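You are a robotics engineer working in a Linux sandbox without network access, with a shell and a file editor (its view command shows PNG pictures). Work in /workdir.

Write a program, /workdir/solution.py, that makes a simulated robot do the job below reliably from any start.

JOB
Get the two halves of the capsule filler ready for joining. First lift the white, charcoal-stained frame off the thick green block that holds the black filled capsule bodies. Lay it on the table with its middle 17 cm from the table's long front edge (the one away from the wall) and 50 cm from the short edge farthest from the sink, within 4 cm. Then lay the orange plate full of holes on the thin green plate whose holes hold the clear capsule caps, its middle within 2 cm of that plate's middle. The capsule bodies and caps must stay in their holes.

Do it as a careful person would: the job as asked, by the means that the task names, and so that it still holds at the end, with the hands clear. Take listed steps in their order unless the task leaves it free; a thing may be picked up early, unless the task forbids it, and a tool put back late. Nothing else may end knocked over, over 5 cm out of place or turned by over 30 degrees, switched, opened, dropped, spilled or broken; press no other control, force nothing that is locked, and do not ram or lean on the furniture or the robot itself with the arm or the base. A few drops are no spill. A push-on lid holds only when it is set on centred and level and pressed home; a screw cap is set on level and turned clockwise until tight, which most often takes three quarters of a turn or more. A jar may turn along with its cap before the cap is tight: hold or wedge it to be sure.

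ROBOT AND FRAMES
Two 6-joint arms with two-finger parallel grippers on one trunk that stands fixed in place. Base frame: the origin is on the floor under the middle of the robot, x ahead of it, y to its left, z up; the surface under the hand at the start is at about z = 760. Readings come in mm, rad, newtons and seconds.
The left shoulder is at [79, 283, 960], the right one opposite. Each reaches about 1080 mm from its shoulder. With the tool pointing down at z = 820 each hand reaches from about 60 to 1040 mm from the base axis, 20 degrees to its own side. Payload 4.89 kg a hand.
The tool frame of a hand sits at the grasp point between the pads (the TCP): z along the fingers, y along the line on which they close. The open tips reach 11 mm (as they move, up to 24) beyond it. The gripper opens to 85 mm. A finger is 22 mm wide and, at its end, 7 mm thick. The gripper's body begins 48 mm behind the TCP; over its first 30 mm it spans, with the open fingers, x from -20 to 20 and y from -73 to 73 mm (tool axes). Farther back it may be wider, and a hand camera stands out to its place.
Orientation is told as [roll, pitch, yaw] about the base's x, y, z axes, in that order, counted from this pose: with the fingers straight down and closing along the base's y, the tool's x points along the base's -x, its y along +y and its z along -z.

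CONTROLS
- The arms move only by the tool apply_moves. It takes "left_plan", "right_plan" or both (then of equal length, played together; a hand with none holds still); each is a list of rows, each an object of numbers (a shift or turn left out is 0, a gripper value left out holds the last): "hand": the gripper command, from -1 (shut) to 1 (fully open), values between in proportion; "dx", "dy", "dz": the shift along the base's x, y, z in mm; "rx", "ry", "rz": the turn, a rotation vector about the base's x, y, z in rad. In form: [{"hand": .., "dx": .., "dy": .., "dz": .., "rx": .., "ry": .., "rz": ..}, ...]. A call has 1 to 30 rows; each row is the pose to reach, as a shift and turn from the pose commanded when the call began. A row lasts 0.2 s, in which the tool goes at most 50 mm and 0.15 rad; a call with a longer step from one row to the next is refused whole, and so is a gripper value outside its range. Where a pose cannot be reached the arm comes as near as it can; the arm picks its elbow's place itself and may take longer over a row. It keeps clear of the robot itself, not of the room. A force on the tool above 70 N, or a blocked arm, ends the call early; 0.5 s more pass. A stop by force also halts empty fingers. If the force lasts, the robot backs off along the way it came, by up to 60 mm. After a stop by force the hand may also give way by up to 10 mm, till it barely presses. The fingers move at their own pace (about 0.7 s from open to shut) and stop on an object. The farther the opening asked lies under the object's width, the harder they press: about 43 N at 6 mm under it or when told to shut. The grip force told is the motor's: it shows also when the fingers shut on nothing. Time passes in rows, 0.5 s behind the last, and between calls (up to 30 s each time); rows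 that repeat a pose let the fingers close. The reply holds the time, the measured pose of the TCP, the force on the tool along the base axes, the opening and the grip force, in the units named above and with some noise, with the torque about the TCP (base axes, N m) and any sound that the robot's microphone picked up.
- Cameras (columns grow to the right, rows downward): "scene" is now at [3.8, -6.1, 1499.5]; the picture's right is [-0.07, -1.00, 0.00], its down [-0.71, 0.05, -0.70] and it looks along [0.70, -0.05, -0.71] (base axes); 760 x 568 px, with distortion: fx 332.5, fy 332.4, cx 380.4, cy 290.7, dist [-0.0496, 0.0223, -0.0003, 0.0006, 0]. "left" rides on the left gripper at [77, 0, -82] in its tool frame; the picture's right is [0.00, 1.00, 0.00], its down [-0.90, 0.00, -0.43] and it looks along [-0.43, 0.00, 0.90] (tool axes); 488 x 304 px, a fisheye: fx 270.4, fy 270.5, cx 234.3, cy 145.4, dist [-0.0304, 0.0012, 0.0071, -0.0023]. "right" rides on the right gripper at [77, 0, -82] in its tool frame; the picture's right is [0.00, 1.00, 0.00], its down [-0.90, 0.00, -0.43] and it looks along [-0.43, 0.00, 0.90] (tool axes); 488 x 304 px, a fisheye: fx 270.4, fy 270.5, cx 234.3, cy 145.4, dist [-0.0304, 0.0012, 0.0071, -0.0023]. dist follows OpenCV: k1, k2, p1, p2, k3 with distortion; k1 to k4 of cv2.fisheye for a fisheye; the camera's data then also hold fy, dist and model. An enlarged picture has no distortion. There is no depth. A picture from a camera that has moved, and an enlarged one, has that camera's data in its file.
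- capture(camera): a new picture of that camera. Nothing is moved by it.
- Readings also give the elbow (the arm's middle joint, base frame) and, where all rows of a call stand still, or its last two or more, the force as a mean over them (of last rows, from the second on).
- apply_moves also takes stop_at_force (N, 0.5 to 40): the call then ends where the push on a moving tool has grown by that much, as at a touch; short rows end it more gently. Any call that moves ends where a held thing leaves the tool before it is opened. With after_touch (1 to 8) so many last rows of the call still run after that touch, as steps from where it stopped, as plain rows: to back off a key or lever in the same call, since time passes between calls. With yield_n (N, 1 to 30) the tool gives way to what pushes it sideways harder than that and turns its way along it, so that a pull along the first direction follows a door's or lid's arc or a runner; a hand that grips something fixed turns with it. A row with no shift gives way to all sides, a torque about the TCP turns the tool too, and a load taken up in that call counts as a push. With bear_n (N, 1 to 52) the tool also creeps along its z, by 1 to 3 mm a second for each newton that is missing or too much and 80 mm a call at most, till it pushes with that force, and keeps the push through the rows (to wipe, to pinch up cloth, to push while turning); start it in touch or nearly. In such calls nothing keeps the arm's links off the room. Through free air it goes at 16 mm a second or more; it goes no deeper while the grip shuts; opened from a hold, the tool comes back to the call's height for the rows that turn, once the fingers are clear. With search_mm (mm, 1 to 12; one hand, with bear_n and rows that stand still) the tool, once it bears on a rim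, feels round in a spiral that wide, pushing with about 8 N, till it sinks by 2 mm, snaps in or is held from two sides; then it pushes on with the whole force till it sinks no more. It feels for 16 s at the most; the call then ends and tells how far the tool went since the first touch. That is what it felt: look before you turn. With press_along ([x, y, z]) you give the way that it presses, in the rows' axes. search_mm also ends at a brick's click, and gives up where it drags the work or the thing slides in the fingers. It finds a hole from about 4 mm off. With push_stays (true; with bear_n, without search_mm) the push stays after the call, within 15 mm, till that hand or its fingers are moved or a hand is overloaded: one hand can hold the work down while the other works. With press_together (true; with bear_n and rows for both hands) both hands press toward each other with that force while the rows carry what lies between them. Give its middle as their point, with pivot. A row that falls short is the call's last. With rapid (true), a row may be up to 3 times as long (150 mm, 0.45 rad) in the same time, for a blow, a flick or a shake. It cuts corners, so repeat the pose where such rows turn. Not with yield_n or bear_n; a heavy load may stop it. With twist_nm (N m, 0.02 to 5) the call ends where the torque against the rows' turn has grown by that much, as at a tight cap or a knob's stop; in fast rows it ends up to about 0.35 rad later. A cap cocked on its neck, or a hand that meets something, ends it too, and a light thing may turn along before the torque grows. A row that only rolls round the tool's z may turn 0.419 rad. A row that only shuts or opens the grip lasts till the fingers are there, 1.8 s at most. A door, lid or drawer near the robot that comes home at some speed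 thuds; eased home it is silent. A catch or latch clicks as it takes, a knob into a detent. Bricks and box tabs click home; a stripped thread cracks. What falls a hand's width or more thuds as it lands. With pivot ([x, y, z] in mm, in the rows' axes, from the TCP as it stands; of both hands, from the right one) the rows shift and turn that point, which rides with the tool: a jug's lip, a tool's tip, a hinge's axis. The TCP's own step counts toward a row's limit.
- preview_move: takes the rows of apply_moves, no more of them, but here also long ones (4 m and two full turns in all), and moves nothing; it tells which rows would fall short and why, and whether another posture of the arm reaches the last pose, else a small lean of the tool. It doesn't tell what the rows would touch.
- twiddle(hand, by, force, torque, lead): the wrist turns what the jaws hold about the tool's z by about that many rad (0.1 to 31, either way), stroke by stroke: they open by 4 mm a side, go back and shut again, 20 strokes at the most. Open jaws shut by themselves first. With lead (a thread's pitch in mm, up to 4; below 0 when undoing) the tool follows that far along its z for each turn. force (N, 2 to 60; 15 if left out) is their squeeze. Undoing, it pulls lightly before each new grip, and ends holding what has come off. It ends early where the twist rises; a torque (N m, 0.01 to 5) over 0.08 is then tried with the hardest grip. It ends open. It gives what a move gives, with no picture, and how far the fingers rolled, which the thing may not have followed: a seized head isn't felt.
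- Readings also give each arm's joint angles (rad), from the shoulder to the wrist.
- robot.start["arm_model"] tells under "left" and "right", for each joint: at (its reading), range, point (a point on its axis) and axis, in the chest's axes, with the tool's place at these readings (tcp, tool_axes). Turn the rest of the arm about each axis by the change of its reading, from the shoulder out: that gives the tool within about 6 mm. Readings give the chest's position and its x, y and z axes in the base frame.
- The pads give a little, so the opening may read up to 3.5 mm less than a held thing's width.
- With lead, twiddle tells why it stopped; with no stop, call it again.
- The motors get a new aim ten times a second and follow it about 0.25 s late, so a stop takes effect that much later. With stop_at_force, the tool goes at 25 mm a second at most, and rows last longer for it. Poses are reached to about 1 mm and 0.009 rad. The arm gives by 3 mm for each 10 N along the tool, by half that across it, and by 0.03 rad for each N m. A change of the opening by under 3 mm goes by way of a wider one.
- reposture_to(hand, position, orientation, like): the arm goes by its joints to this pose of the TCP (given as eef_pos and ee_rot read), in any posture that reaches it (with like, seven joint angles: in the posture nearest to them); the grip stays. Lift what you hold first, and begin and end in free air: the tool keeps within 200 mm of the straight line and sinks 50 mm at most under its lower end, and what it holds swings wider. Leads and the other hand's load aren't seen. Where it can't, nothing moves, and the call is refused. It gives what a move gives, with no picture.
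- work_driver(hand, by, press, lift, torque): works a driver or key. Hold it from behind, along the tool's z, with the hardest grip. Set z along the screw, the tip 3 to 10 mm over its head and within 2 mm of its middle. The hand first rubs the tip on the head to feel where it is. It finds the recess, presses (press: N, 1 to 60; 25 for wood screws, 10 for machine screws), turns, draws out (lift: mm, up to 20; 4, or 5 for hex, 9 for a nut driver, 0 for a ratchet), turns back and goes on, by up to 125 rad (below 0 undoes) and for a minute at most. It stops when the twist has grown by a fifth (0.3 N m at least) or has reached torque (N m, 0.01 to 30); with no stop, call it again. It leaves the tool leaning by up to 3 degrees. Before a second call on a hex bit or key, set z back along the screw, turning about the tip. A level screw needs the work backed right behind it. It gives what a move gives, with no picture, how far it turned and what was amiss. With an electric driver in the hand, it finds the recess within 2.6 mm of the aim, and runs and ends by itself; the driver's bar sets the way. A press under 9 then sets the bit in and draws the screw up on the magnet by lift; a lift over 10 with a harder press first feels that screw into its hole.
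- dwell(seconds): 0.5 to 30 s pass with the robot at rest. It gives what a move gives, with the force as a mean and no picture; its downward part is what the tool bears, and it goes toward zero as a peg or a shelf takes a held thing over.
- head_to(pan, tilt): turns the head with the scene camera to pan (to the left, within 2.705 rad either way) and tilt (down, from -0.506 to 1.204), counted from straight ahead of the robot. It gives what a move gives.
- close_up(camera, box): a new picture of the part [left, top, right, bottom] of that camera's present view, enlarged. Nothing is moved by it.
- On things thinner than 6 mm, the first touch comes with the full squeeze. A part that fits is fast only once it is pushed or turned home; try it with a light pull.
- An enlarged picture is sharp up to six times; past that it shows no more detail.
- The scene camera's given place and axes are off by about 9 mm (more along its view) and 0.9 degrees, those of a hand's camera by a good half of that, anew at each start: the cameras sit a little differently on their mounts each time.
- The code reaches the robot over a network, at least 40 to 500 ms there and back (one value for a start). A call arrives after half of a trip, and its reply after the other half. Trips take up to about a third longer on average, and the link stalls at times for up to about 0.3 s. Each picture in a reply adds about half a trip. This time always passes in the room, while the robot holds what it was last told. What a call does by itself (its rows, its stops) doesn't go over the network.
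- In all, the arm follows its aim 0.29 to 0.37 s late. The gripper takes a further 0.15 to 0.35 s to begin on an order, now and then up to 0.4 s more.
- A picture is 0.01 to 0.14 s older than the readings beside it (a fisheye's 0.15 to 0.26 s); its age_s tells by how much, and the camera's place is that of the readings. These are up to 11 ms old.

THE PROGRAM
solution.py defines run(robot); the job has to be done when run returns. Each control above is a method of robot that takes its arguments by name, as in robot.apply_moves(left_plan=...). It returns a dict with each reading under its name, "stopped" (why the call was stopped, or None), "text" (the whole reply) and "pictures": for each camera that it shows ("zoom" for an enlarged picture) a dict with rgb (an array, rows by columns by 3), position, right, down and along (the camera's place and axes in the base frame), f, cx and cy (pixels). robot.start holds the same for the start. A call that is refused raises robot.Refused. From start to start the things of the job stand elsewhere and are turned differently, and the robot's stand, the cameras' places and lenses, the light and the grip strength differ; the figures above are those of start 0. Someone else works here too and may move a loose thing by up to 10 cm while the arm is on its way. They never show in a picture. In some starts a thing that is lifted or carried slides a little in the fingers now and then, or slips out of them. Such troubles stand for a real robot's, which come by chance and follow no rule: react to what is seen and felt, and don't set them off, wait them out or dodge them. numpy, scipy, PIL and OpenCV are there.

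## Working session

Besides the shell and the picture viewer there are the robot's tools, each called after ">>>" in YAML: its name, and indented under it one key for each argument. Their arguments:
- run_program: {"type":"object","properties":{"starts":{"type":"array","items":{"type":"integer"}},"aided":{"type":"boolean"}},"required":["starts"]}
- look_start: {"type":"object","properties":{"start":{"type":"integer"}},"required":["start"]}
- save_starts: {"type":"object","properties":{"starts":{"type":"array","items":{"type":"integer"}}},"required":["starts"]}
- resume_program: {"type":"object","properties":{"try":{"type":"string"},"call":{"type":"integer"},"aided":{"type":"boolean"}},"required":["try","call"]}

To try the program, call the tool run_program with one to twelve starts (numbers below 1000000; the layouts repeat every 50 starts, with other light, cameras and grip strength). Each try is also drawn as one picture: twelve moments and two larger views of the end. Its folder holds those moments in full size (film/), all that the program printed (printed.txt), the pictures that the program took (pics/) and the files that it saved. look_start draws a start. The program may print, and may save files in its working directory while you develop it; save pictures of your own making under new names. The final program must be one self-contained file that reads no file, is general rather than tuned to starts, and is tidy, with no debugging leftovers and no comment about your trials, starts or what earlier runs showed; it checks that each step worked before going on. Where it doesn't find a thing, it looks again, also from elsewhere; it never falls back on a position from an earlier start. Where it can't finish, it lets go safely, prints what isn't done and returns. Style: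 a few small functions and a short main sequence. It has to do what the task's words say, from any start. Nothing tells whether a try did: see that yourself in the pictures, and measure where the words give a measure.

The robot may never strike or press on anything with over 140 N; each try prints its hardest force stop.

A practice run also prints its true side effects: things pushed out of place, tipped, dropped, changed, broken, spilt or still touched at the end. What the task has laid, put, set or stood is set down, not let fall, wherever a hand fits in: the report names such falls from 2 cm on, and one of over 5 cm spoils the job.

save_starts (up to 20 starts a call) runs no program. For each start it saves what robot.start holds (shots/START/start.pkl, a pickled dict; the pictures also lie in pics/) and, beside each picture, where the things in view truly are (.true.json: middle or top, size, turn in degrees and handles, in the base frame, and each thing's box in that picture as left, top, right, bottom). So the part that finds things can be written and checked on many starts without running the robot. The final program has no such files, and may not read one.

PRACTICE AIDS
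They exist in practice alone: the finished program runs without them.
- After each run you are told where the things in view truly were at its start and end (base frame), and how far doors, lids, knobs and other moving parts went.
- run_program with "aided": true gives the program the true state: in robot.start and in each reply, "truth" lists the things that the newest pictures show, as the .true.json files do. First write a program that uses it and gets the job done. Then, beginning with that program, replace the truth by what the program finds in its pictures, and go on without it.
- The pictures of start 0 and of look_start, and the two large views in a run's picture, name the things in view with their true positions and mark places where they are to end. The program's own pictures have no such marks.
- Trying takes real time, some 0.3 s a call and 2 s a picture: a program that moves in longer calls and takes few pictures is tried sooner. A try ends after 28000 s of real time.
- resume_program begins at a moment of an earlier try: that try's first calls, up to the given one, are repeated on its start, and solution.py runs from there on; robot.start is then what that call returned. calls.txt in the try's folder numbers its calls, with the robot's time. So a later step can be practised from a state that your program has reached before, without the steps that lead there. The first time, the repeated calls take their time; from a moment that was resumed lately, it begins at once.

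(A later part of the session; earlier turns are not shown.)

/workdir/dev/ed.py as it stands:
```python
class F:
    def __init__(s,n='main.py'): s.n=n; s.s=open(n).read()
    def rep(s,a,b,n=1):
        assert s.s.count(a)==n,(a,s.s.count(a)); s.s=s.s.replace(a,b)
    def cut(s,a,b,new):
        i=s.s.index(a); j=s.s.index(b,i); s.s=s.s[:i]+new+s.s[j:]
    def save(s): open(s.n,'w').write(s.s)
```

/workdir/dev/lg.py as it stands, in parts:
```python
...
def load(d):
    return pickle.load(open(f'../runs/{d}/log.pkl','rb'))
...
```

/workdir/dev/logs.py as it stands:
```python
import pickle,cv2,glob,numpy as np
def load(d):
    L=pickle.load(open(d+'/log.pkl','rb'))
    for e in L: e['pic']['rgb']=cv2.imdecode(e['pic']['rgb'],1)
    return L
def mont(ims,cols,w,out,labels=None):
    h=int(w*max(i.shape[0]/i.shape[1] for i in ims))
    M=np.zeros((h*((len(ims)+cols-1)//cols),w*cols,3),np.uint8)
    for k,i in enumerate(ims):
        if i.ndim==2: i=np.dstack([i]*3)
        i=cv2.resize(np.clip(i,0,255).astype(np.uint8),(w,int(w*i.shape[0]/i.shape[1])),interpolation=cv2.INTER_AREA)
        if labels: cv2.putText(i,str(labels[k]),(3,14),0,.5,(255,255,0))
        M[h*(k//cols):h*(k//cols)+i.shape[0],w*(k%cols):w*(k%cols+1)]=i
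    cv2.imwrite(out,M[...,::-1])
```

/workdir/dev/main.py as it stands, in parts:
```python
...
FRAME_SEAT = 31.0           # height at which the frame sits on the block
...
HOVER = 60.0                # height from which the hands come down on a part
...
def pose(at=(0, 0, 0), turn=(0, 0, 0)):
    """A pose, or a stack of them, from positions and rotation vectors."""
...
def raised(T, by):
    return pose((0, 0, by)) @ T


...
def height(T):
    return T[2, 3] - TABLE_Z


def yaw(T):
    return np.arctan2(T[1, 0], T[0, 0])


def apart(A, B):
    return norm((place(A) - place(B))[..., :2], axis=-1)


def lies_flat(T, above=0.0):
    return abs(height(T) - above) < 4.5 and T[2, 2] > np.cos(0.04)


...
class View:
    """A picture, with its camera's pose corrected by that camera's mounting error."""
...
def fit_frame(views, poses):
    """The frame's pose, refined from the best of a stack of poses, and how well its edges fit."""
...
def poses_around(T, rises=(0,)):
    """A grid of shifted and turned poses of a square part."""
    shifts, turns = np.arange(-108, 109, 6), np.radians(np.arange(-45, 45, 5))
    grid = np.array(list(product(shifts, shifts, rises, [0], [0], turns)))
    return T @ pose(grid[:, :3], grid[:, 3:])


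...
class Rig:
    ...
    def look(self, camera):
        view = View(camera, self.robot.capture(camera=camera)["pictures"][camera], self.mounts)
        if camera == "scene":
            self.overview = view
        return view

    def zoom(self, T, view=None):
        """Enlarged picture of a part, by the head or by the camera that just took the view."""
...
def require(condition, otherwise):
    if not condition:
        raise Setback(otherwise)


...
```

```bash
cd /workdir; for f in runs/01[0-5]*/dbg.txt; do awk -v f=$f '/FALSE/{fl=1} / edges frame /{ if ($4>100 && !fl) print f, $6, $7, $9,$10,$11,$12,$13,$14}' $f; done | sort -k3 -n | head -20; echo; for f in runs/01[0-5]*/dbg.txt; do awk -v f=$f '/ edges frame /{ if ($4<100) print f, $6, $7, $9,$10,$11,$12,$13,$14}' $f; done | sort -k3 -n | head -14
```

```text
runs/015_start79/dbg.txt (690.2,251.3,h23.4,y-0.2,t15.1) 0.44 true [689.0, 252.0, 797.0] 1.0 19
runs/011_start22/dbg.txt (723.6,334.8,h-0.1,y0.2,t1.2) 0.51 true [724.0, 334.0, 770.0] 1.0 0
runs/012_start1768/dbg.txt (809.9,250.4,h30.8,y-0.7,t0.3) 0.54 true [810.0, 250.0, 802.0] 0.0 0
runs/015_start78/dbg.txt (859.3,199.4,h31.7,y-0.3,t0.4) 0.54 true [860.0, 200.0, 802.0] 0.0 0
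runs/015_start79/dbg.txt (810.2,250.4,h31.0,y-0.6,t0.2) 0.54 true [810.0, 250.0, 802.0] 0.0 0
runs/015_start52/dbg.txt (908.8,250.7,h31.4,y-0.4,t0.3) 0.55 true [910.0, 250.0, 802.0] 0.0 0
runs/015_start76/dbg.txt (639.5,301.3,h-0.3,y0.7,t0.3) 0.55 true [638.0, 302.0, 770.0] 1.0 0
runs/010_start0/dbg.txt (908.6,250.0,h31.8,y-0.1,t0.4) 0.56 true [910.0, 250.0, 802.0] 0.0 0
runs/010_start15/dbg.txt (650.3,246.6,h-0.2,y-1.8,t0.2) 0.56 true [650.0, 248.0, 770.0] 88.0 0
runs/010_start6/dbg.txt (859.6,200.9,h30.8,y-0.2,t0.3) 0.56 true [860.0, 200.0, 802.0] 0.0 0
runs/011_start22/dbg.txt (909.4,248.7,h30.5,y-0.1,t0.3) 0.56 true [909.0, 250.0, 802.0] 0.0 0
runs/011_start22/dbg.txt (909.4,249.8,h31.2,y0.1,t0.4) 0.56 true [910.0, 250.0, 802.0] 0.0 0
runs/012_start1257/dbg.txt (908.6,249.1,h31.4,y-0.4,t0.4) 0.56 true [910.0, 250.0, 802.0] 0.0 0
runs/012_start1614/dbg.txt (688.7,252.8,h25.1,y-0.3,t20.3) 0.56 true [685.0, 253.0, 796.0] 0.0 19
runs/015_start52/dbg.txt (647.9,249.7,h0.2,y0.6,t0.2) 0.56 true [649.0, 249.0, 770.0] 1.0 0
runs/015_start70/dbg.txt (859.7,198.9,h31.1,y-0.7,t0.5) 0.56 true [860.0, 200.0, 802.0] 0.0 0
runs/015_start79/dbg.txt (593.2,250.0,h-0.1,y1.0,t0.1) 0.56 true [593.0, 249.0, 770.0] 1.0 0
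runs/010_start10/dbg.txt (860.7,200.3,h30.9,y-0.6,t0.2) 0.57 true [860.0, 200.0, 802.0] 0.0 0
runs/010_start12/dbg.txt (858.8,299.5,h31.3,y-0.4,t0.5) 0.57 true [860.0, 300.0, 802.0] 0.0 0
runs/010_start15/dbg.txt (910.0,248.5,h31.2,y-0.4,t0.4) 0.57 true [910.0, 250.0, 802.0] 0.0 0

runs/011_start22/dbg.txt (725.3,239.3,h13.6,y-1.4,t9.5) 0.12 true [724.0, 334.0, 770.0] 1.0 0
runs/015_start76/dbg.txt (619.5,286.0,h-5.5,y0.2,t6.4) 0.21 true [638.0, 302.0, 770.0] 1.0 0
runs/012_start1463/dbg.txt (652.7,248.0,h87.1,y0.5,t14.7) 0.30 true [648.0, 250.0, 859.0] 0.0 14
runs/012_start1463/dbg.txt (652.4,248.7,h75.9,y-1.0,t12.4) 0.33 true [649.0, 250.0, 848.0] 89.0 12
runs/012_start1463/dbg.txt (783.7,244.8,h81.8,y0.2,t17.7) 0.33 true [779.0, 246.0, 851.0] 0.0 18
runs/012_start1463/dbg.txt (653.5,250.6,h71.4,y0.1,t13.6) 0.34 true [649.0, 252.0, 843.0] 0.0 13
runs/012_start1463/dbg.txt (650.1,251.3,h85.3,y-0.1,t13.7) 0.35 true [647.0, 253.0, 856.0] 0.0 13
runs/012_start1463/dbg.txt (653.8,249.7,h69.3,y0.1,t13.8) 0.35 true [648.0, 251.0, 843.0] 1.0 13
runs/012_start1463/dbg.txt (654.4,251.6,h69.2,y-0.2,t13.8) 0.35 true [648.0, 253.0, 843.0] 0.0 13
runs/015_start76/dbg.txt (640.7,301.1,h54.7,y0.4,t0.0) 0.35 true [639.0, 301.0, 826.0] 1.0 0
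runs/011_start6/dbg.txt (599.3,199.7,h17.4,y-0.4,t0.5) 0.36 true [599.0, 199.0, 789.0] 0.0 0
runs/015_start79/dbg.txt (593.3,249.9,h14.8,y0.8,t0.8) 0.36 true [593.0, 249.0, 784.0] 1.0 0
runs/010_start15/dbg.txt (649.6,249.9,h8.3,y0.9,t7.4) 0.37 true [646.0, 248.0, 791.0] 0.0 1
runs/010_start6/dbg.txt (598.6,199.2,h18.0,y0.3,t0.7) 0.37 true [599.0, 199.0, 789.0] 1.0 1
```

```bash
cd /workdir/dev; cat lg.py; cat > t9.py <<'E'
import pickle,glob,sys,time
from main import *
def unpack(v):
    cam,d,m=v; d=dict(d); d['rgb']=cv2.imdecode(d['rgb'],1); return View(cam,d,m)
def f(T): return f"({T[0,3]:.1f},{T[1,3]:.1f},h{height(T):.1f},y{np.degrees(yaw(T)):.1f},t{np.degrees(np.arccos(min(1,abs(T[2,2])))):.1f})"
for p in sorted(glob.glob('../runs/01[25]*/log.pkl')):
    L=pickle.load(open(p,'rb'))
    for i,e in enumerate(L):
        if e['kind']=='edges' and e['n']>100 and (e['s']<0.53 or e['T'][2,2]<0.99):
            vs=[unpack(v) for v in e['views']]
            t=time.process_time()
            T=e['T']
            tl=pose(turn=list(product((-.3,-.15,0,.15,.3),(-.3,-.15,0,.15,.3),[0])))
            near=(T@pose(list(product((-8,-4,0,4,8),repeat=3))))[:,None]@tl
            T2,s2=fit_frame(vs,near.reshape(-1,4,4))
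            print(p[8:24],i,f(T),round(e['s'],2),f(T2),round(s2,2),round(time.process_time()-t,1),e['truth'].get('powder guard frame',{}).get('centre'))
E
python t9.py
```

```text
import pickle,cv2,glob,numpy as np,sys
from logs import mont
import main
np.set_printoptions(precision=1,suppress=True,linewidth=200)
def unpack(p):
    cam,d,m=p; d=dict(d); d['rgb']=cv2.imdecode(d['rgb'],1); return main.View(cam,d,m)
def load(d):
    return pickle.load(open(f'../runs/{d}/log.pkl','rb'))
def views(e): return [unpack(p) for p in e['views']]
if __name__=='__main__':
    ims=[];lab=[]
    for a in sys.argv[3:]:
        d,ks=a.split(':'); L=load(d)
        for k in ks.split(','):
            for v in views(L[int(k)]): ims.append(v.rgb); lab.append(f'{d}:{k} {v.camera}')
    mont(ims,int(sys.argv[1]),int(sys.argv[2]),'a.png',lab)
012_start1463/lo 21 (783.2,245.4,h24.8,y-0.0,t19.2) 0.57 (783.3,245.4,h24.8,y-0.1,t19.1) 0.57 1.2 [780.0, 246.0, 795.0]
012_start1463/lo 24 (653.0,251.8,h17.1,y-0.4,t13.3) 0.61 (653.0,251.8,h17.1,y-0.5,t13.3) 0.61 1.2 [650.0, 253.0, 788.0]
012_start1463/lo 30 (653.0,251.8,h17.1,y-0.7,t12.9) 0.6 (653.2,251.8,h17.0,y-0.8,t13.0) 0.6 1.2 [650.0, 253.0, 788.0]
012_start1463/lo 33 (651.5,252.1,h17.0,y-0.8,t13.1) 0.61 (651.4,252.2,h17.0,y-0.7,t13.2) 0.61 1.2 [648.0, 253.0, 788.0]
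012_start1463/lo 39 (650.2,252.4,h17.6,y-0.0,t13.8) 0.61 (650.2,252.5,h17.6,y-0.0,t13.9) 0.61 1.2 [648.0, 253.0, 788.0]
012_start1463/lo 42 (650.7,251.0,h17.3,y-0.7,t12.5) 0.61 (650.6,251.1,h17.4,y-0.7,t12.5) 0.61 1.2 [647.0, 252.0, 788.0]
012_start1463/lo 48 (651.1,251.1,h17.1,y-0.7,t12.4) 0.61 (651.2,250.9,h17.0,y-0.7,t12.4) 0.61 1.1 [647.0, 252.0, 788.0]
012_start1463/lo 51 (650.3,252.3,h17.4,y-0.3,t12.7) 0.61 (650.2,252.3,h17.5,y-0.3,t12.7) 0.61 1.2 [647.0, 253.0, 788.0]
012_start1463/lo 57 (649.7,252.6,h17.6,y0.2,t13.7) 0.61 (649.6,252.5,h17.6,y0.2,t13.7) 0.61 1.2 [647.0, 253.0, 788.0]
012_start1463/lo 60 (650.5,251.3,h17.4,y-0.6,t12.9) 0.61 (650.5,251.4,h17.5,y-0.6,t12.9) 0.61 1.3 [647.0, 252.0, 788.0]
012_start1463/lo 66 (649.3,251.6,h17.9,y0.3,t13.7) 0.6 (649.4,251.6,h17.8,y0.2,t13.7) 0.6 1.3 [647.0, 252.0, 788.0]
012_start1463/lo 73 (653.2,251.1,h17.4,y0.0,t13.1) 0.6 (653.2,251.1,h17.4,y-0.0,t13.1) 0.6 1.3 [650.0, 252.0, 788.0]
012_start1463/lo 76 (650.4,252.9,h18.2,y-0.7,t13.2) 0.62 (650.5,253.0,h18.2,y-0.7,t13.2) 0.62 1.2 [647.0, 254.0, 789.0]
012_start1463/lo 81 (650.3,252.9,h18.4,y-0.6,t13.1) 0.62 (650.2,252.9,h18.4,y-0.6,t13.1) 0.62 1.3 [647.0, 254.0, 789.0]
012_start1463/lo 88 (653.5,251.3,h17.2,y-0.8,t12.7) 0.61 (653.4,251.3,h17.3,y-0.8,t12.7) 0.61 1.2 [650.0, 252.0, 788.0]
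012_start1463/lo 91 (650.9,251.4,h17.3,y-0.5,t12.8) 0.61 (650.9,251.5,h17.2,y-0.5,t12.8) 0.61 1.3 [648.0, 252.0, 788.0]
012_start1614/lo 20 (688.7,252.8,h25.1,y-0.3,t20.3) 0.56 (688.9,252.7,h24.9,y-0.4,t20.6) 0.55 1.2 [685.0, 253.0, 796.0]
012_start1716/lo 23 (677.1,249.1,h17.3,y-1.6,t13.2) 0.57 (677.0,249.2,h17.5,y-1.6,t13.1) 0.57 1.3 [674.0, 250.0, 788.0]
015_start52/log. 39 (911.1,256.0,h-3.2,y-0.7,t4.1) 0.38 (911.2,255.8,h-3.3,y-0.7,t4.2) 0.38 1.3 [649.0, 249.0, 770.0]
015_start52/log. 40 (881.6,-311.9,h1.7,y15.7,t2.3) 0.41 (881.7,-311.8,h1.4,y15.8,t2.4) 0.41 1.2 [649.0, 249.0, 770.0]
015_start70/log. 50 (848.9,201.2,h17.9,y0.2,t3.4) 0.38 (848.9,201.2,h17.7,y0.2,t3.3) 0.38 1.3 [602.0, 198.0, 770.0]
015_start70/log. 51 (885.7,-361.7,h1.9,y28.3,t1.6) 0.4 (885.6,-361.7,h2.0,y28.3,t1.5) 0.4 1.2 [602.0, 198.0, 770.0]
015_start73/log. 33 (862.4,205.1,h-3.5,y-0.2,t2.5) 0.4 (862.5,205.3,h-3.5,y-0.1,t2.5) 0.4 1.2 [600.0, 197.0, 770.0]
015_start73/log. 34 (660.5,-352.1,h-4.6,y-23.2,t5.1) 0.35 (679.3,-360.7,h-21.5,y-23.4,t2.5) 0.35 1.2 [600.0, 197.0, 770.0]
015_start75/log. 31 (847.7,200.7,h18.4,y-0.5,t3.2) 0.36 (847.7,200.8,h18.2,y-0.3,t3.2) 0.36 1.2 [598.0, 196.0, 770.0]
015_start75/log. 32 (686.1,-302.0,h0.3,y-34.8,t2.0) 0.35 (685.7,-301.8,h0.4,y-34.5,t2.1) 0.35 1.2 [598.0, 196.0, 770.0]
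015_start76/log. 40 (812.6,255.0,h-2.7,y-0.4,t3.0) 0.39 (812.6,255.0,h-2.7,y-0.3,t3.1) 0.39 1.3 [547.0, 248.0, 770.0]
015_start76/log. 41 (811.0,-245.7,h2.2,y-23.1,t2.2) 0.38 (810.8,-245.7,h2.3,y-23.1,t2.2) 0.38 1.3 [547.0, 248.0, 770.0]
015_start77/log. 32 (863.6,201.1,h5.4,y-0.3,t3.4) 0.38 (863.4,201.2,h5.6,y-0.3,t3.5) 0.39 1.3 [599.0, 200.0, 770.0]
015_start77/log. 33 (836.3,-296.5,h-2.0,y-9.0,t1.8) 0.43 (836.3,-296.4,h-2.0,y-9.0,t1.9) 0.43 1.3 [599.0, 200.0, 770.0]
015_start78/log. 32 (863.0,200.8,h4.1,y-2.8,t3.0) 0.36 (863.1,200.9,h4.1,y-2.7,t3.1) 0.37 1.3 [596.0, 199.0, 770.0]
015_start78/log. 33 (720.8,-363.6,h3.5,y-6.5,t3.5) 0.39 (720.6,-363.6,h3.6,y-6.4,t3.7) 0.39 1.3 [596.0, 199.0, 770.0]
015_start79/log. 13 (690.2,251.3,h23.4,y-0.2,t15.1) 0.44 (693.3,252.6,h26.9,y1.8,t19.6) 0.51 1.3 [689.0, 252.0, 797.0]
015_start79/log. 40 (815.2,253.2,h3.9,y-1.8,t4.0) 0.39 (815.1,253.2,h3.9,y-1.9,t4.0) 0.39 1.3 [550.0, 247.0, 770.0]
015_start79/log. 41 (852.0,-213.7,h2.6,y-21.3,t2.3) 0.4 (852.0,-213.7,h2.7,y-21.2,t2.4) 0.4 1.2 [550.0, 247.0, 770.0]
```

```bash
cd /workdir/dev; cp main.py main_v2.py; python - <<'E'
from ed import F
f=F()
f.rep('''def fit_covered(views''','''def poses_near(T, tilts=(0,)):
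    """A small grid of shifted and tilted poses."""
    grid = np.array(list(product(*[(-5, 0, 5)] * 3, tilts, tilts, [0])))
    return T @ pose(grid[:, :3], grid[:, 3:])


def fit_covered(views''')
f.rep('''        T, score = fit_frame(views, poses_around(guess, (0, FRAME_SEAT / 2, FRAME_SEAT)))
        if score > 0.33:
''','''        T, _ = fit_frame(views, poses_around(guess, (0, FRAME_SEAT / 2, FRAME_SEAT)))
        T, score = fit_frame(views, poses_near(T, np.linspace(-0.3, 0.3, 7)))
        if score > 0.45:
''')
f.rep('''    nearby = expected @ pose(list(product((-5, 0, 5), repeat=3)))
    T, score = fit_frame([rig.zoom(expected), rig.look("left")], nearby)
    require(score > 0.26, "the frame is not where it should be")
''','''    T, score = fit_frame([rig.zoom(expected), rig.look("left")], poses_near(expected))
    require(score > 0.26 and apart(T, expected) < 20, "the frame is not where it should be")
''')
f.rep("(5 if lies_flat(frame) else 9)","(6 if lies_flat(frame) else 9)")
f.save()
E
cat > t9.py <<'E'
import pickle,glob,sys,time
from main import *
from multiprocessing import Pool
def unpack(v):
    cam,d,m=v; d=dict(d); d['rgb']=cv2.imdecode(d['rgb'],1); return View(cam,d,m)
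def f(T): return f"({T[0,3]:.1f},{T[1,3]:.1f},h{height(T):.1f},y{np.degrees(yaw(T)):.1f},t{np.degrees(np.arccos(min(1,abs(T[2,2])))):.1f})"
def one(p):
    out=[]
    L=pickle.load(open(p,'rb'))
    for i,e in enumerate(L):
        if e['kind']=='edges' and e.get('n',0)>100:
            vs=[unpack(v) for v in e['views']]
            T=e['T']
            T2,s2=fit_frame(vs,poses_near(T, np.linspace(-0.3, 0.3, 7)))
            out.append((s2,e['s'],p[8:22],i,f(T),f(T2),lies_flat(T)|lies_flat(T,31),lies_flat(T2)|lies_flat(T2,31)))
    return out
if __name__=='__main__':
    R=sum(Pool(4).map(one,sorted(glob.glob('../runs/01[0125]*/log.pkl'))),[])
    R.sort()
    print(len(R))
    for r in R:
        if r[0]<0.55 or r[-1]!=r[-2]: print(f'{r[0]:.2f} {r[1]:.2f}',*r[2:])
E
python t9.py; awk 'length>100' main.py; python -m pyflakes main.py 2>&1 | head
```

```text
118
0.35 0.35 015_start73/lo 34 (660.5,-352.1,h-4.6,y-23.2,t5.1) (660.1,-352.0,h-4.2,y-23.3,t5.0) False False
0.35 0.35 015_start75/lo 32 (686.1,-302.0,h0.3,y-34.8,t2.0) (685.7,-301.8,h0.4,y-34.5,t2.2) True True
0.36 0.36 015_start75/lo 31 (847.7,200.7,h18.4,y-0.5,t3.2) (847.7,200.5,h18.4,y-0.7,t3.2) False False
0.37 0.36 015_start78/lo 32 (863.0,200.8,h4.1,y-2.8,t3.0) (863.4,200.4,h5.2,y-2.0,t3.9) False False
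0.38 0.38 015_start52/lo 39 (911.1,256.0,h-3.2,y-0.7,t4.1) (911.1,255.9,h-3.1,y-0.7,t4.1) False False
0.38 0.38 015_start76/lo 41 (811.0,-245.7,h2.2,y-23.1,t2.2) (810.8,-245.7,h2.3,y-23.2,t2.3) True False
0.38 0.38 015_start77/lo 32 (863.6,201.1,h5.4,y-0.3,t3.4) (864.2,201.9,h4.8,y-1.7,t3.9) False False
0.38 0.38 015_start70/lo 50 (848.9,201.2,h17.9,y0.2,t3.4) (848.8,201.2,h17.7,y0.2,t3.3) False False
0.39 0.39 015_start78/lo 33 (720.8,-363.6,h3.5,y-6.5,t3.5) (720.6,-363.5,h3.7,y-6.5,t3.6) False False
0.39 0.39 015_start79/lo 40 (815.2,253.2,h3.9,y-1.8,t4.0) (815.2,253.3,h3.9,y-1.8,t4.0) False False
0.39 0.39 015_start76/lo 40 (812.6,255.0,h-2.7,y-0.4,t3.0) (812.6,255.1,h-2.7,y-0.3,t3.1) False False
0.40 0.40 015_start79/lo 41 (852.0,-213.7,h2.6,y-21.3,t2.3) (852.0,-213.6,h2.6,y-21.2,t2.4) False False
0.40 0.40 015_start73/lo 33 (862.4,205.1,h-3.5,y-0.2,t2.5) (862.4,205.2,h-3.5,y-0.0,t2.5) False False
0.40 0.40 015_start70/lo 51 (885.7,-361.7,h1.9,y28.3,t1.6) (886.4,-362.2,h1.5,y28.3,t1.6) True True
0.41 0.41 015_start52/lo 40 (881.6,-311.9,h1.7,y15.7,t2.3) (881.4,-311.6,h1.7,y15.8,t2.3) False False
0.43 0.43 015_start77/lo 33 (836.3,-296.5,h-2.0,y-9.0,t1.8) (836.5,-296.7,h-2.3,y-9.0,t1.7) True True
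0.51 0.44 015_start79/lo 13 (690.2,251.3,h23.4,y-0.2,t15.1) (693.3,252.7,h26.8,y1.8,t19.8) False False
0.51 0.51 011_start22/lo 37 (723.6,334.8,h-0.1,y0.2,t1.2) (723.6,334.9,h-0.3,y0.3,t1.4) True True
0.54 0.54 015_start78/lo 9 (859.3,199.4,h31.7,y-0.3,t0.4) (859.3,199.4,h31.6,y-0.2,t0.4) True True
0.54 0.54 012_start1768/ 11 (809.9,250.4,h30.8,y-0.7,t0.3) (809.7,250.7,h31.0,y-0.7,t0.3) True True
0.54 0.54 015_start79/lo 8 (810.2,250.4,h31.0,y-0.6,t0.2) (811.1,249.2,h29.8,y-0.1,t0.5) True True
0.55 0.55 015_start76/lo 18 (639.5,301.3,h-0.3,y0.7,t0.3) (639.3,301.3,h-0.1,y0.9,t0.4) True True
        tools = np.array([raised(pose(s) @ tool, z) for s in (0 * shift, shift) for z in (0, HOVER)])
python3.13: No module named pyflakes
```

```bash
cd /workdir/dev; diff main_v2.py main.py; awk 'length>100' main.py
```

```text
338a339,344
> def poses_near(T, tilts=(0,)):
>     """A small grid of shifted and tilted poses."""
>     grid = np.array(list(product(*[(-5, 0, 5)] * 3, tilts, tilts, [0])))
>     return T @ pose(grid[:, :3], grid[:, 3:])
> 
> 
527c533
<             grip = pose((0, y, (5 if lies_flat(frame) else 9) - lowest)) @ R
---
>             grip = pose((0, y, (6 if lies_flat(frame) else 9) - lowest)) @ R
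695,696c701,703
<         T, score = fit_frame(views, poses_around(guess, (0, FRAME_SEAT / 2, FRAME_SEAT)))
<         if score > 0.33:
---
>         T, _ = fit_frame(views, poses_around(guess, (0, FRAME_SEAT / 2, FRAME_SEAT)))
>         T, score = fit_frame(views, poses_near(T, np.linspace(-0.3, 0.3, 7)))
>         if score > 0.45:
706,708c713,714
<     nearby = expected @ pose(list(product((-5, 0, 5), repeat=3)))
<     T, score = fit_frame([rig.zoom(expected), rig.look("left")], nearby)
<     require(score > 0.26, "the frame is not where it should be")
---
>     T, score = fit_frame([rig.zoom(expected), rig.look("left")], poses_near(expected))
>     require(score > 0.26 and apart(T, expected) < 20, "the frame is not where it should be")
        tools = np.array([raised(pose(s) @ tool, z) for s in (0 * shift, shift) for z in (0, HOVER)])
```

```bash
cd /workdir/dev; python - <<'E'
from ed import F
f=F()
f.rep('''        tools = np.array([raised(pose(s) @ tool, z) for s in (0 * shift, shift) for z in (0, HOVER)])
''','''        tools = np.array([raised(T, z) for T in (tool, pose(shift) @ tool) for z in (0, HOVER)])
''')
f.save()
import ast,re
s=open('main.py').read(); t=ast.parse(s)
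names=[n.name for n in ast.walk(t) if isinstance(n,(ast.FunctionDef,ast.ClassDef))]+[x.id for n in t.body if isinstance(n,ast.Assign) for x in n.targets if isinstance(x,ast.Name)]
print('unused:',[n for n in names if len(re.findall(r'\b'+n+r'\b',s))<2])
E
awk 'length>100' main.py; cp main.py ../solution.py; cd ..; python -c "import solution; print('ok')"
```

```text
unused: ['run']
ok
```

>>> run_program:
  starts: [102,105,107,111]

```text
start 102: the program ran to its end; ended at 184 s after 121 calls; force stops 0; side effects: none; picture: runs/016_start102/film.png
truly, at the start (base frame, mm): powder guard frame middle [910.0, 250.0, 802.0], turned -90.0 degrees; work table top [930.0, -50.0, 760.0], turned -90.0 degrees; middle plate middle [683.0, 16.0, 764.0], turned 87.0 degrees; capping plate face top [925.0, -312.0, 772.0], turned -75.0 degrees; sprung hole plate middle [910.0, 250.0, 793.0], slid to -0.0 (shut 0.0, open 14.0); body plate middle [910.0, 250.0, 784.0], turned -90.0 degrees
truly, at the end (base frame, mm): powder guard frame middle [648.0, 248.0, 770.0], turned -89.0 degrees; work table top [930.0, -50.0, 760.0], turned -90.0 degrees; middle plate middle [892.0, -312.0, 776.0], turned 105.0 degrees; capping plate face top [892.0, -312.0, 772.0], turned -75.0 degrees
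truly, parts that move: sprung hole plate slides from 0 (shut) to 14 (open) mm: -0 at the start, -0 to -0 on the way, -0 at the end
Done: the frame lies in its place and the orange plate on the cap plate.

start 105: the program ran to its end; ended at 203 s after 112 calls; force stops 0; side effects: none; picture: runs/016_start105/film.png
truly, at the start (base frame, mm): powder guard frame middle [860.0, 250.0, 802.0], turned -90.0 degrees; work table top [880.0, -50.0, 760.0], turned -90.0 degrees; middle plate middle [711.0, 55.0, 764.0], turned 5.0 degrees; capping plate face top [704.0, -345.0, 772.0], turned -5.0 degrees; capping plate middle [704.0, -345.0, 766.0], turned -5.0 degrees; sprung hole plate middle [860.0, 250.0, 793.0], slid to -0.0 (shut 0.0, open 14.0); body plate middle [860.0, 250.0, 784.0], turned -90.0 degrees; pin tamper middle [965.0, 495.0, 779.0], turned -114.0 degrees
truly, at the end (base frame, mm): powder guard frame middle [598.0, 249.0, 770.0], turned -89.0 degrees; work table top [880.0, -50.0, 760.0], turned -90.0 degrees; middle plate middle [703.0, -345.0, 776.0], turned -5.0 degrees; capping plate face top [704.0, -345.0, 772.0], turned -5.0 degrees
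truly, parts that move: sprung hole plate slides from 0 (shut) to 14 (open) mm: -0 at the start, -0 to -0 on the way, -0 at the end
stack_plates: the orange plate is not where it was
Done: the frame lies in its place and the orange plate on the cap plate.

start 107: the program ran to its end; ended at 142 s after 100 calls; force stops 0; side effects: none; picture: runs/016_start107/film.png
truly, at the start (base frame, mm): powder guard frame middle [910.0, 250.0, 802.0], turned -90.0 degrees; work table top [930.0, -50.0, 760.0], turned -90.0 degrees; middle plate middle [781.0, 7.0, 764.0], turned -117.0 degrees; capping plate face top [842.0, -218.0, 772.0], turned 19.0 degrees; capping plate middle [842.0, -218.0, 766.0], turned 19.0 degrees; sprung hole plate middle [910.0, 250.0, 793.0], slid to -0.0 (shut 0.0, open 14.0)
truly, at the end (base frame, mm): powder guard frame middle [648.0, 250.0, 770.0], turned -90.0 degrees; work table top [930.0, -50.0, 760.0], turned -90.0 degrees; middle plate middle [841.0, -218.0, 776.0], turned -71.0 degrees; capping plate face top [842.0, -218.0, 772.0], turned 19.0 degrees
truly, parts that move: sprung hole plate slides from 0 (shut) to 14 (open) mm: -0 at the start, -0 to -0 on the way, -0 at the end
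Done: the frame lies in its place and the orange plate on the cap plate.

start 111: the program ran to its end; ended at 147 s after 97 calls; force stops 0; side effects: none; picture: runs/016_start111/film.png
truly, at the start (base frame, mm): powder guard frame middle [910.0, 300.0, 802.0], turned -90.0 degrees; work table top [930.0, 0.0, 760.0], turned -90.0 degrees; middle plate middle [756.0, 48.0, 764.0], turned 145.0 degrees; capping plate face top [803.0, -176.0, 772.0], turned -117.0 degrees; capping plate middle [803.0, -176.0, 766.0], turned -117.0 degrees; sprung hole plate middle [910.0, 300.0, 793.0], slid to -0.0 (shut 0.0, open 14.0); body plate middle [910.0, 300.0, 784.0], turned -90.0 degrees
truly, at the end (base frame, mm): powder guard frame middle [647.0, 299.0, 770.0], turned -89.0 degrees; work table top [930.0, 0.0, 760.0], turned -90.0 degrees; middle plate middle [803.0, -177.0, 776.0], turned 153.0 degrees; capping plate face top [803.0, -176.0, 772.0], turned -117.0 degrees
truly, parts that move: sprung hole plate slides from 0 (shut) to 14 (open) mm: -0 at the start, -0 to -0 on the way, -0 at the end
Done: the frame lies in its place and the orange plate on the cap plate.
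```

>>> run_program:
  starts: [30,31,32,33,34,35,36,37,38,39]

```text
start 30: the program ran to its end; ended at 152 s after 103 calls; force stops 0; side effects: none; picture: runs/017_start30/film.png
truly, at the start (base frame, mm): powder guard frame middle [860.0, 250.0, 802.0], turned -90.0 degrees; work table top [880.0, -50.0, 760.0], turned -90.0 degrees; middle plate middle [631.0, -13.0, 764.0], turned 176.0 degrees; capping plate face top [779.0, -355.0, 772.0], turned -61.0 degrees; capping plate middle [779.0, -355.0, 766.0], turned -61.0 degrees
truly, at the end (base frame, mm): powder guard frame middle [596.0, 246.0, 770.0], turned -89.0 degrees; work table top [880.0, -50.0, 760.0], turned -90.0 degrees; middle plate middle [778.0, -354.0, 776.0], turned -150.0 degrees; capping plate face top [779.0, -355.0, 772.0], turned -61.0 degrees
truly, parts that move: sprung hole plate slides from 0 (shut) to 14 (open) mm: -0 at the start, -0 to -0 on the way, -0 at the end
Done: the frame lies in its place and the orange plate on the cap plate.

start 31: the program ran to its end; ended at 167 s after 103 calls; force stops 0; side effects: none; picture: runs/017_start31/film.png
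truly, at the start (base frame, mm): powder guard frame middle [810.0, 250.0, 802.0], turned -90.0 degrees; work table top [830.0, -50.0, 760.0], turned -90.0 degrees; middle plate middle [602.0, 28.0, 764.0], turned 65.0 degrees; capping plate face top [736.0, -354.0, 772.0], turned 179.0 degrees; capping plate middle [736.0, -354.0, 766.0], turned 179.0 degrees; sprung hole plate middle [810.0, 250.0, 793.0], slid to -0.0 (shut 0.0, open 14.0); body plate middle [810.0, 250.0, 784.0], turned -90.0 degrees
truly, at the end (base frame, mm): powder guard frame middle [550.0, 248.0, 770.0], turned -89.0 degrees; work table top [830.0, -50.0, 760.0], turned -90.0 degrees; middle plate middle [736.0, -354.0, 776.0], turned 89.0 degrees; capping plate face top [736.0, -354.0, 772.0], turned 179.0 degrees; kitchen scale tare button middle [750.0, -619.0, 779.0], slid to -0.0 (shut 0.0, open 2.0); pill box's Monday lid middle [722.0, -754.0, 784.0], turned to -0.0 degrees (shut 0.0, open 125.0); pill box's Tuesday lid middle [748.0, -755.0, 784.0], turned to -0.0 degrees (shut 0.0, open 125.0)
truly, parts that move: sprung hole plate slides from 0 (shut) to 14 (open) mm: -0 at the start, -0 to -0 on the way, -0 at the end; kitchen scale tare button slides from 0 (shut) to 2 (open) mm: -0 at the start, -0 to -0 on the way, -0 at the end; pill box's Monday lid turns from 0 (shut) to 125 (open) degrees: -0 at the start, -0 to -0 on the way, -0 at the end; pill box's Tuesday lid turns from 0 (shut) to 125 (open) degrees: -0 at the start, -0 to -0 on the way, -0 at the end
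Done: the frame lies in its place and the orange plate on the cap plate.

start 32: the program ran to its end; ended at 449 s after 269 calls; force stops 0; side effects: body plate was pushed out of place; picture: runs/017_start32/film.png
truly, at the start (base frame, mm): powder guard frame middle [910.0, 300.0, 802.0], turned -90.0 degrees; work table top [930.0, 0.0, 760.0], turned -90.0 degrees; middle plate middle [760.0, -38.0, 764.0], turned 1.0 degrees; capping plate face top [933.0, -291.0, 772.0], turned 95.0 degrees; sprung hole plate middle [910.0, 300.0, 793.0], slid to -0.0 (shut 0.0, open 14.0)
truly, at the end (base frame, mm): powder guard frame middle [651.0, 297.0, 788.0], turned -89.0 degrees; work table top [930.0, 0.0, 760.0], turned -90.0 degrees; middle plate middle [760.0, -38.0, 764.0], turned 1.0 degrees; capping plate face top [933.0, -291.0, 772.0], turned 95.0 degrees
truly, parts that move: sprung hole plate slides from 0 (shut) to 14 (open) mm: -0 at the start, -0 to -0 on the way, -0 at the end
lay_frame: the frame does not lie in its place
lay_frame: the frame does not lie in its place
lay_frame: the frame does not lie in its place
lay_frame: the frame does not lie in its place
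lay_frame: the frame does not lie in its place
lay_frame: the frame does not lie in its place
lay_frame: the frame does not lie in its place
lay_frame: the frame does not lie in its place
lay_frame: the frame does not lie in its place
lay_frame: the frame does not lie in its place
Not done: the frame is not in its place, nor the orange plate on the cap plate.

start 33: the program ran to its end; ended at 168 s after 101 calls; force stops 0; side effects: none; picture: runs/017_start33/film.png
truly, at the start (base frame, mm): powder guard frame middle [810.0, 300.0, 802.0], turned -90.0 degrees; work table top [830.0, 0.0, 760.0], turned -90.0 degrees; middle plate middle [761.0, -71.0, 764.0], turned -69.0 degrees; capping plate face top [604.0, -295.0, 772.0], turned -113.0 degrees; capping plate middle [604.0, -295.0, 766.0], turned -113.0 degrees; sprung hole plate middle [810.0, 300.0, 793.0], slid to -0.0 (shut 0.0, open 14.0); body plate middle [810.0, 300.0, 784.0], turned -90.0 degrees; kitchen scale middle [840.0, -520.0, 769.0], turned -94.0 degrees; kitchen scale tare button middle [750.0, -569.0, 779.0], slid to -0.0 (shut 0.0, open 2.0)
truly, at the end (base frame, mm): powder guard frame middle [546.0, 301.0, 770.0], turned -90.0 degrees; work table top [830.0, 0.0, 760.0], turned -90.0 degrees; middle plate middle [604.0, -294.0, 776.0], turned -113.0 degrees; capping plate face top [604.0, -294.0, 772.0], turned -114.0 degrees; pill box's Monday lid middle [722.0, -704.0, 784.0], turned to -0.0 degrees (shut 0.0, open 125.0); kitchen scale tare button middle [750.0, -569.0, 779.0], slid to -0.0 (shut 0.0, open 2.0); pill box's Tuesday lid middle [748.0, -705.0, 784.0], turned to -0.0 degrees (shut 0.0, open 125.0); capping plate middle [604.0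, -294.0, 766.0], turned -114.0 degrees; pill box's Wednesday lid middle [774.0, -707.0, 784.0], turned to -0.0 degrees (shut 0.0, open 125.0)
truly, parts that move: sprung hole plate slides from 0 (shut) to 14 (open) mm: -0 at the start, -0 to -0 on the way, -0 at the end; kitchen scale tare button slides from 0 (shut) to 2 (open) mm: -0 at the start, -0 to -0 on the way, -0 at the end; pill box's Monday lid turns from 0 (shut) to 125 (open) degrees: -0 at the start, -0 to -0 on the way, -0 at the end; pill box's Tuesday lid turns from 0 (shut) to 125 (open) degrees: -0 at the start, -0 to -0 on the way, -0 at the end; pill box's Wednesday lid turns from 0 (shut) to 125 (open) degrees: -0 at the start, -0 to -0 on the way, -0 at the end
Done: the frame lies in its place and the orange plate on the cap plate.

start 34: the program ran to its end; ended at 176 s after 100 calls; force stops 0; side effects: none; picture: runs/017_start34/film.png
truly, at the start (base frame, mm): powder guard frame middle [860.0, 300.0, 802.0], turned -90.0 degrees; work table top [880.0, 0.0, 760.0], turned -90.0 degrees; middle plate middle [615.0, 51.0, 764.0], turned 177.0 degrees; capping plate face top [657.0, -188.0, 772.0], turned -30.0 degrees; capping plate middle [657.0, -188.0, 766.0], turned -30.0 degrees; sprung hole plate middle [860.0, 300.0, 793.0], slid to -0.0 (shut 0.0, open 14.0); body plate middle [860.0, 300.0, 784.0], turned -90.0 degrees
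truly, at the end (base frame, mm): powder guard frame middle [598.0, 298.0, 770.0], turned -89.0 degrees; work table top [880.0, 0.0, 760.0], turned -90.0 degrees; middle plate middle [658.0, -189.0, 776.0], turned 150.0 degrees; capping plate face top [658.0, -188.0, 772.0], turned -30.0 degrees; pill box's Monday lid middle [772.0, -704.0, 784.0], turned to -0.0 degrees (shut 0.0, open 125.0)
truly, parts that move: sprung hole plate slides from 0 (shut) to 14 (open) mm: -0 at the start, -0 to -0 on the way, -0 at the end; pill box's Monday lid turns from 0 (shut) to 125 (open) degrees: -0 at the start, -0 to -0 on the way, -0 at the end
Done: the frame lies in its place and the orange plate on the cap plate.

start 35: the program ran to its end; ended at 145 s after 102 calls; force stops 0; side effects: none; picture: runs/017_start35/film.png
truly, at the start (base frame, mm): powder guard frame middle [810.0, 200.0, 802.0], turned -90.0 degrees; work table top [830.0, -100.0, 760.0], turned -90.0 degrees; middle plate middle [717.0, -44.0, 764.0], turned -54.0 degrees; capping plate face top [587.0, -274.0, 772.0], turned -148.0 degrees; capping plate middle [587.0, -274.0, 766.0], turned -148.0 degrees; sprung hole plate middle [810.0, 200.0, 793.0], slid to -0.0 (shut 0.0, open 14.0); body plate middle [810.0, 200.0, 784.0], turned -90.0 degrees; pin tamper middle [915.0, 445.0, 779.0], turned -114.0 degrees; dusting brush middle [800.0, 615.0, 765.0], turned -10.0 degrees; powder spreader middle [965.0, 5.0, 764.0], turned -76.0 degrees
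truly, at the end (base frame, mm): powder guard frame middle [549.0, 197.0, 770.0], turned -90.0 degrees; work table top [830.0, -100.0, 760.0], turned -90.0 degrees; middle plate middle [586.0, -274.0, 776.0], turned -58.0 degrees; capping plate face top [587.0, -274.0, 772.0], turned -148.0 degrees; kitchen scale tare button middle [750.0, -669.0, 779.0], slid to -0.0 (shut 0.0, open 2.0); pill box's Monday lid middle [722.0, -804.0, 784.0], turned to -0.0 degrees (shut 0.0, open 125.0); capping plate middle [587.0, -274.0, 766.0], turned -148.0 degrees
truly, parts that move: sprung hole plate slides from 0 (shut) to 14 (open) mm: -0 at the start, -0 to -0 on the way, -0 at the end; kitchen scale tare button slides from 0 (shut) to 2 (open) mm: -0 at the start, -0 to -0 on the way, -0 at the end; pill box's Monday lid turns from 0 (shut) to 125 (open) degrees: -0 at the start, -0 to -0 on the way, -0 at the end
Done: the frame lies in its place and the orange plate on the cap plate.

start 36: the program ran to its end; ended at 142 s after 105 calls; force stops 0; side effects: none; picture: runs/017_start36/film.png
truly, at the start (base frame, mm): powder guard frame middle [910.0, 300.0, 802.0], turned -90.0 degrees; work table top [930.0, 0.0, 760.0], turned -90.0 degrees; middle plate middle [814.0, 124.0, 764.0], turned -85.0 degrees; capping plate face top [736.0, -212.0, 772.0], turned -98.0 degrees; capping plate middle [736.0, -212.0, 766.0], turned -98.0 degrees
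truly, at the end (base frame, mm): powder guard frame middle [646.0, 299.0, 770.0], turned -89.0 degrees; work table top [930.0, 0.0, 760.0], turned -90.0 degrees; middle plate middle [735.0, -211.0, 776.0], turned -98.0 degrees; capping plate face top [736.0, -212.0, 772.0], turned -98.0 degrees
truly, parts that move: sprung hole plate slides from 0 (shut) to 14 (open) mm: -0 at the start, -0 to -0 on the way, -0 at the end
Done: the frame lies in its place and the orange plate on the cap plate.

start 37: the program ran to its end; ended at 167 s after 112 calls; force stops 0; side effects: none; picture: runs/017_start37/film.png
truly, at the start (base frame, mm): powder guard frame middle [860.0, 250.0, 802.0], turned -90.0 degrees; work table top [880.0, -50.0, 760.0], turned -90.0 degrees; middle plate middle [728.0, -113.0, 764.0], turned -110.0 degrees; capping plate face top [665.0, -318.0, 772.0], turned 10.0 degrees; capping plate middle [665.0, -318.0, 766.0], turned 10.0 degrees; sprung hole plate middle [860.0, 250.0, 793.0], slid to -0.0 (shut 0.0, open 14.0); body plate middle [860.0, 250.0, 784.0], turned -90.0 degrees; kitchen scale tare button middle [800.0, -619.0, 779.0], slid to -0.0 (shut 0.0, open 2.0); kitchen scale middle [890.0, -570.0, 769.0], turned -94.0 degrees
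truly, at the end (base frame, mm): powder guard frame middle [600.0, 250.0, 770.0], turned -91.0 degrees; work table top [880.0, -50.0, 760.0], turned -90.0 degrees; middle plate middle [663.0, -318.0, 776.0], turned -80.0 degrees; capping plate face top [664.0, -318.0, 772.0], turned 10.0 degrees
truly, parts that move: sprung hole plate slides from 0 (shut) to 14 (open) mm: -0 at the start, -0 to -0 on the way, -0 at the end; kitchen scale tare button slides from 0 (shut) to 2 (open) mm: -0 at the start, -0 to -0 on the way, -0 at the end
stack_plates: the orange plate is not where it was
Done: the frame lies in its place and the orange plate on the cap plate.

start 38: the program ran to its end; ended at 142 s after 102 calls; force stops 0; side effects: none; picture: runs/017_start38/film.png
truly, at the start (base frame, mm): powder guard frame middle [810.0, 250.0, 802.0], turned -90.0 degrees; work table top [830.0, -50.0, 760.0], turned -90.0 degrees; middle plate middle [689.0, 70.0, 764.0], turned 7.0 degrees; capping plate face top [850.0, -264.0, 772.0], turned 38.0 degrees; sprung hole plate middle [810.0, 250.0, 793.0], slid to -0.0 (shut 0.0, open 14.0); body plate middle [810.0, 250.0, 784.0], turned -90.0 degrees; pin tamper middle [915.0, 495.0, 779.0], turned -114.0 degrees; capping plate middle [850.0, -264.0, 766.0], turned 38.0 degrees; dusting brush middle [800.0, 665.0, 765.0], turned -10.0 degrees; powder bowl middle [1065.0, 260.0, 781.0], turned -90.0 degrees
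truly, at the end (base frame, mm): powder guard frame middle [547.0, 247.0, 770.0], turned -90.0 degrees; work table top [830.0, -50.0, 760.0], turned -90.0 degrees; middle plate middle [849.0, -265.0, 776.0], turned 39.0 degrees; capping plate face top [850.0, -264.0, 772.0], turned 39.0 degrees; kitchen scale tare button middle [750.0, -619.0, 779.0], slid to -0.0 (shut 0.0, open 2.0); pill box's Monday lid middle [722.0, -754.0, 784.0], turned to -0.0 degrees (shut 0.0, open 125.0); pill box's Tuesday lid middle [748.0, -755.0, 784.0], turned to -0.0 degrees (shut 0.0, open 125.0)
truly, parts that move: sprung hole plate slides from 0 (shut) to 14 (open) mm: -0 at the start, -0 to -0 on the way, -0 at the end; kitchen scale tare button slides from 0 (shut) to 2 (open) mm: -0 at the start, -0 to -0 on the way, -0 at the end; pill box's Monday lid turns from 0 (shut) to 125 (open) degrees: -0 at the start, -0 to -0 on the way, -0 at the end; pill box's Tuesday lid turns from 0 (shut) to 125 (open) degrees: -0 at the start, -0 to -0 on the way, -0 at the end
Done: the frame lies in its place and the orange plate on the cap plate.

start 39: the program ran to its end; ended at 168 s after 123 calls; force stops 0; side effects: none; picture: runs/017_start39/film.png
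truly, at the start (base frame, mm): powder guard frame middle [860.0, 300.0, 802.0], turned -90.0 degrees; work table top [880.0, 0.0, 760.0], turned -90.0 degrees; middle plate middle [857.0, -113.0, 764.0], turned -27.0 degrees; capping plate face top [588.0, -208.0, 772.0], turned -60.0 degrees; capping plate middle [588.0, -208.0, 766.0], turned -60.0 degrees
truly, at the end (base frame, mm): powder guard frame middle [595.0, 297.0, 770.0], turned -90.0 degrees; work table top [880.0, 0.0, 760.0], turned -90.0 degrees; middle plate middle [589.0, -208.0, 776.0], turned -59.0 degrees; capping plate face top [588.0, -208.0, 772.0], turned -60.0 degrees; pill box's Monday lid middle [772.0, -704.0, 784.0], turned to -0.0 degrees (shut 0.0, open 125.0)
truly, parts that move: pill box's Monday lid turns from 0 (shut) to 125 (open) degrees: -0 at the start, -0 to -0 on the way, -0 at the end; sprung hole plate slides from 0 (shut) to 14 (open) mm: -0 at the start, -0 to -0 on the way, -0 at the end; kitchen scale tare button slides from 0 (shut) to 2 (open) mm: -0 at the start, -0 to -0 on the way, -0 at the end
Done: the frame lies in its place and the orange plate on the cap plate.
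```

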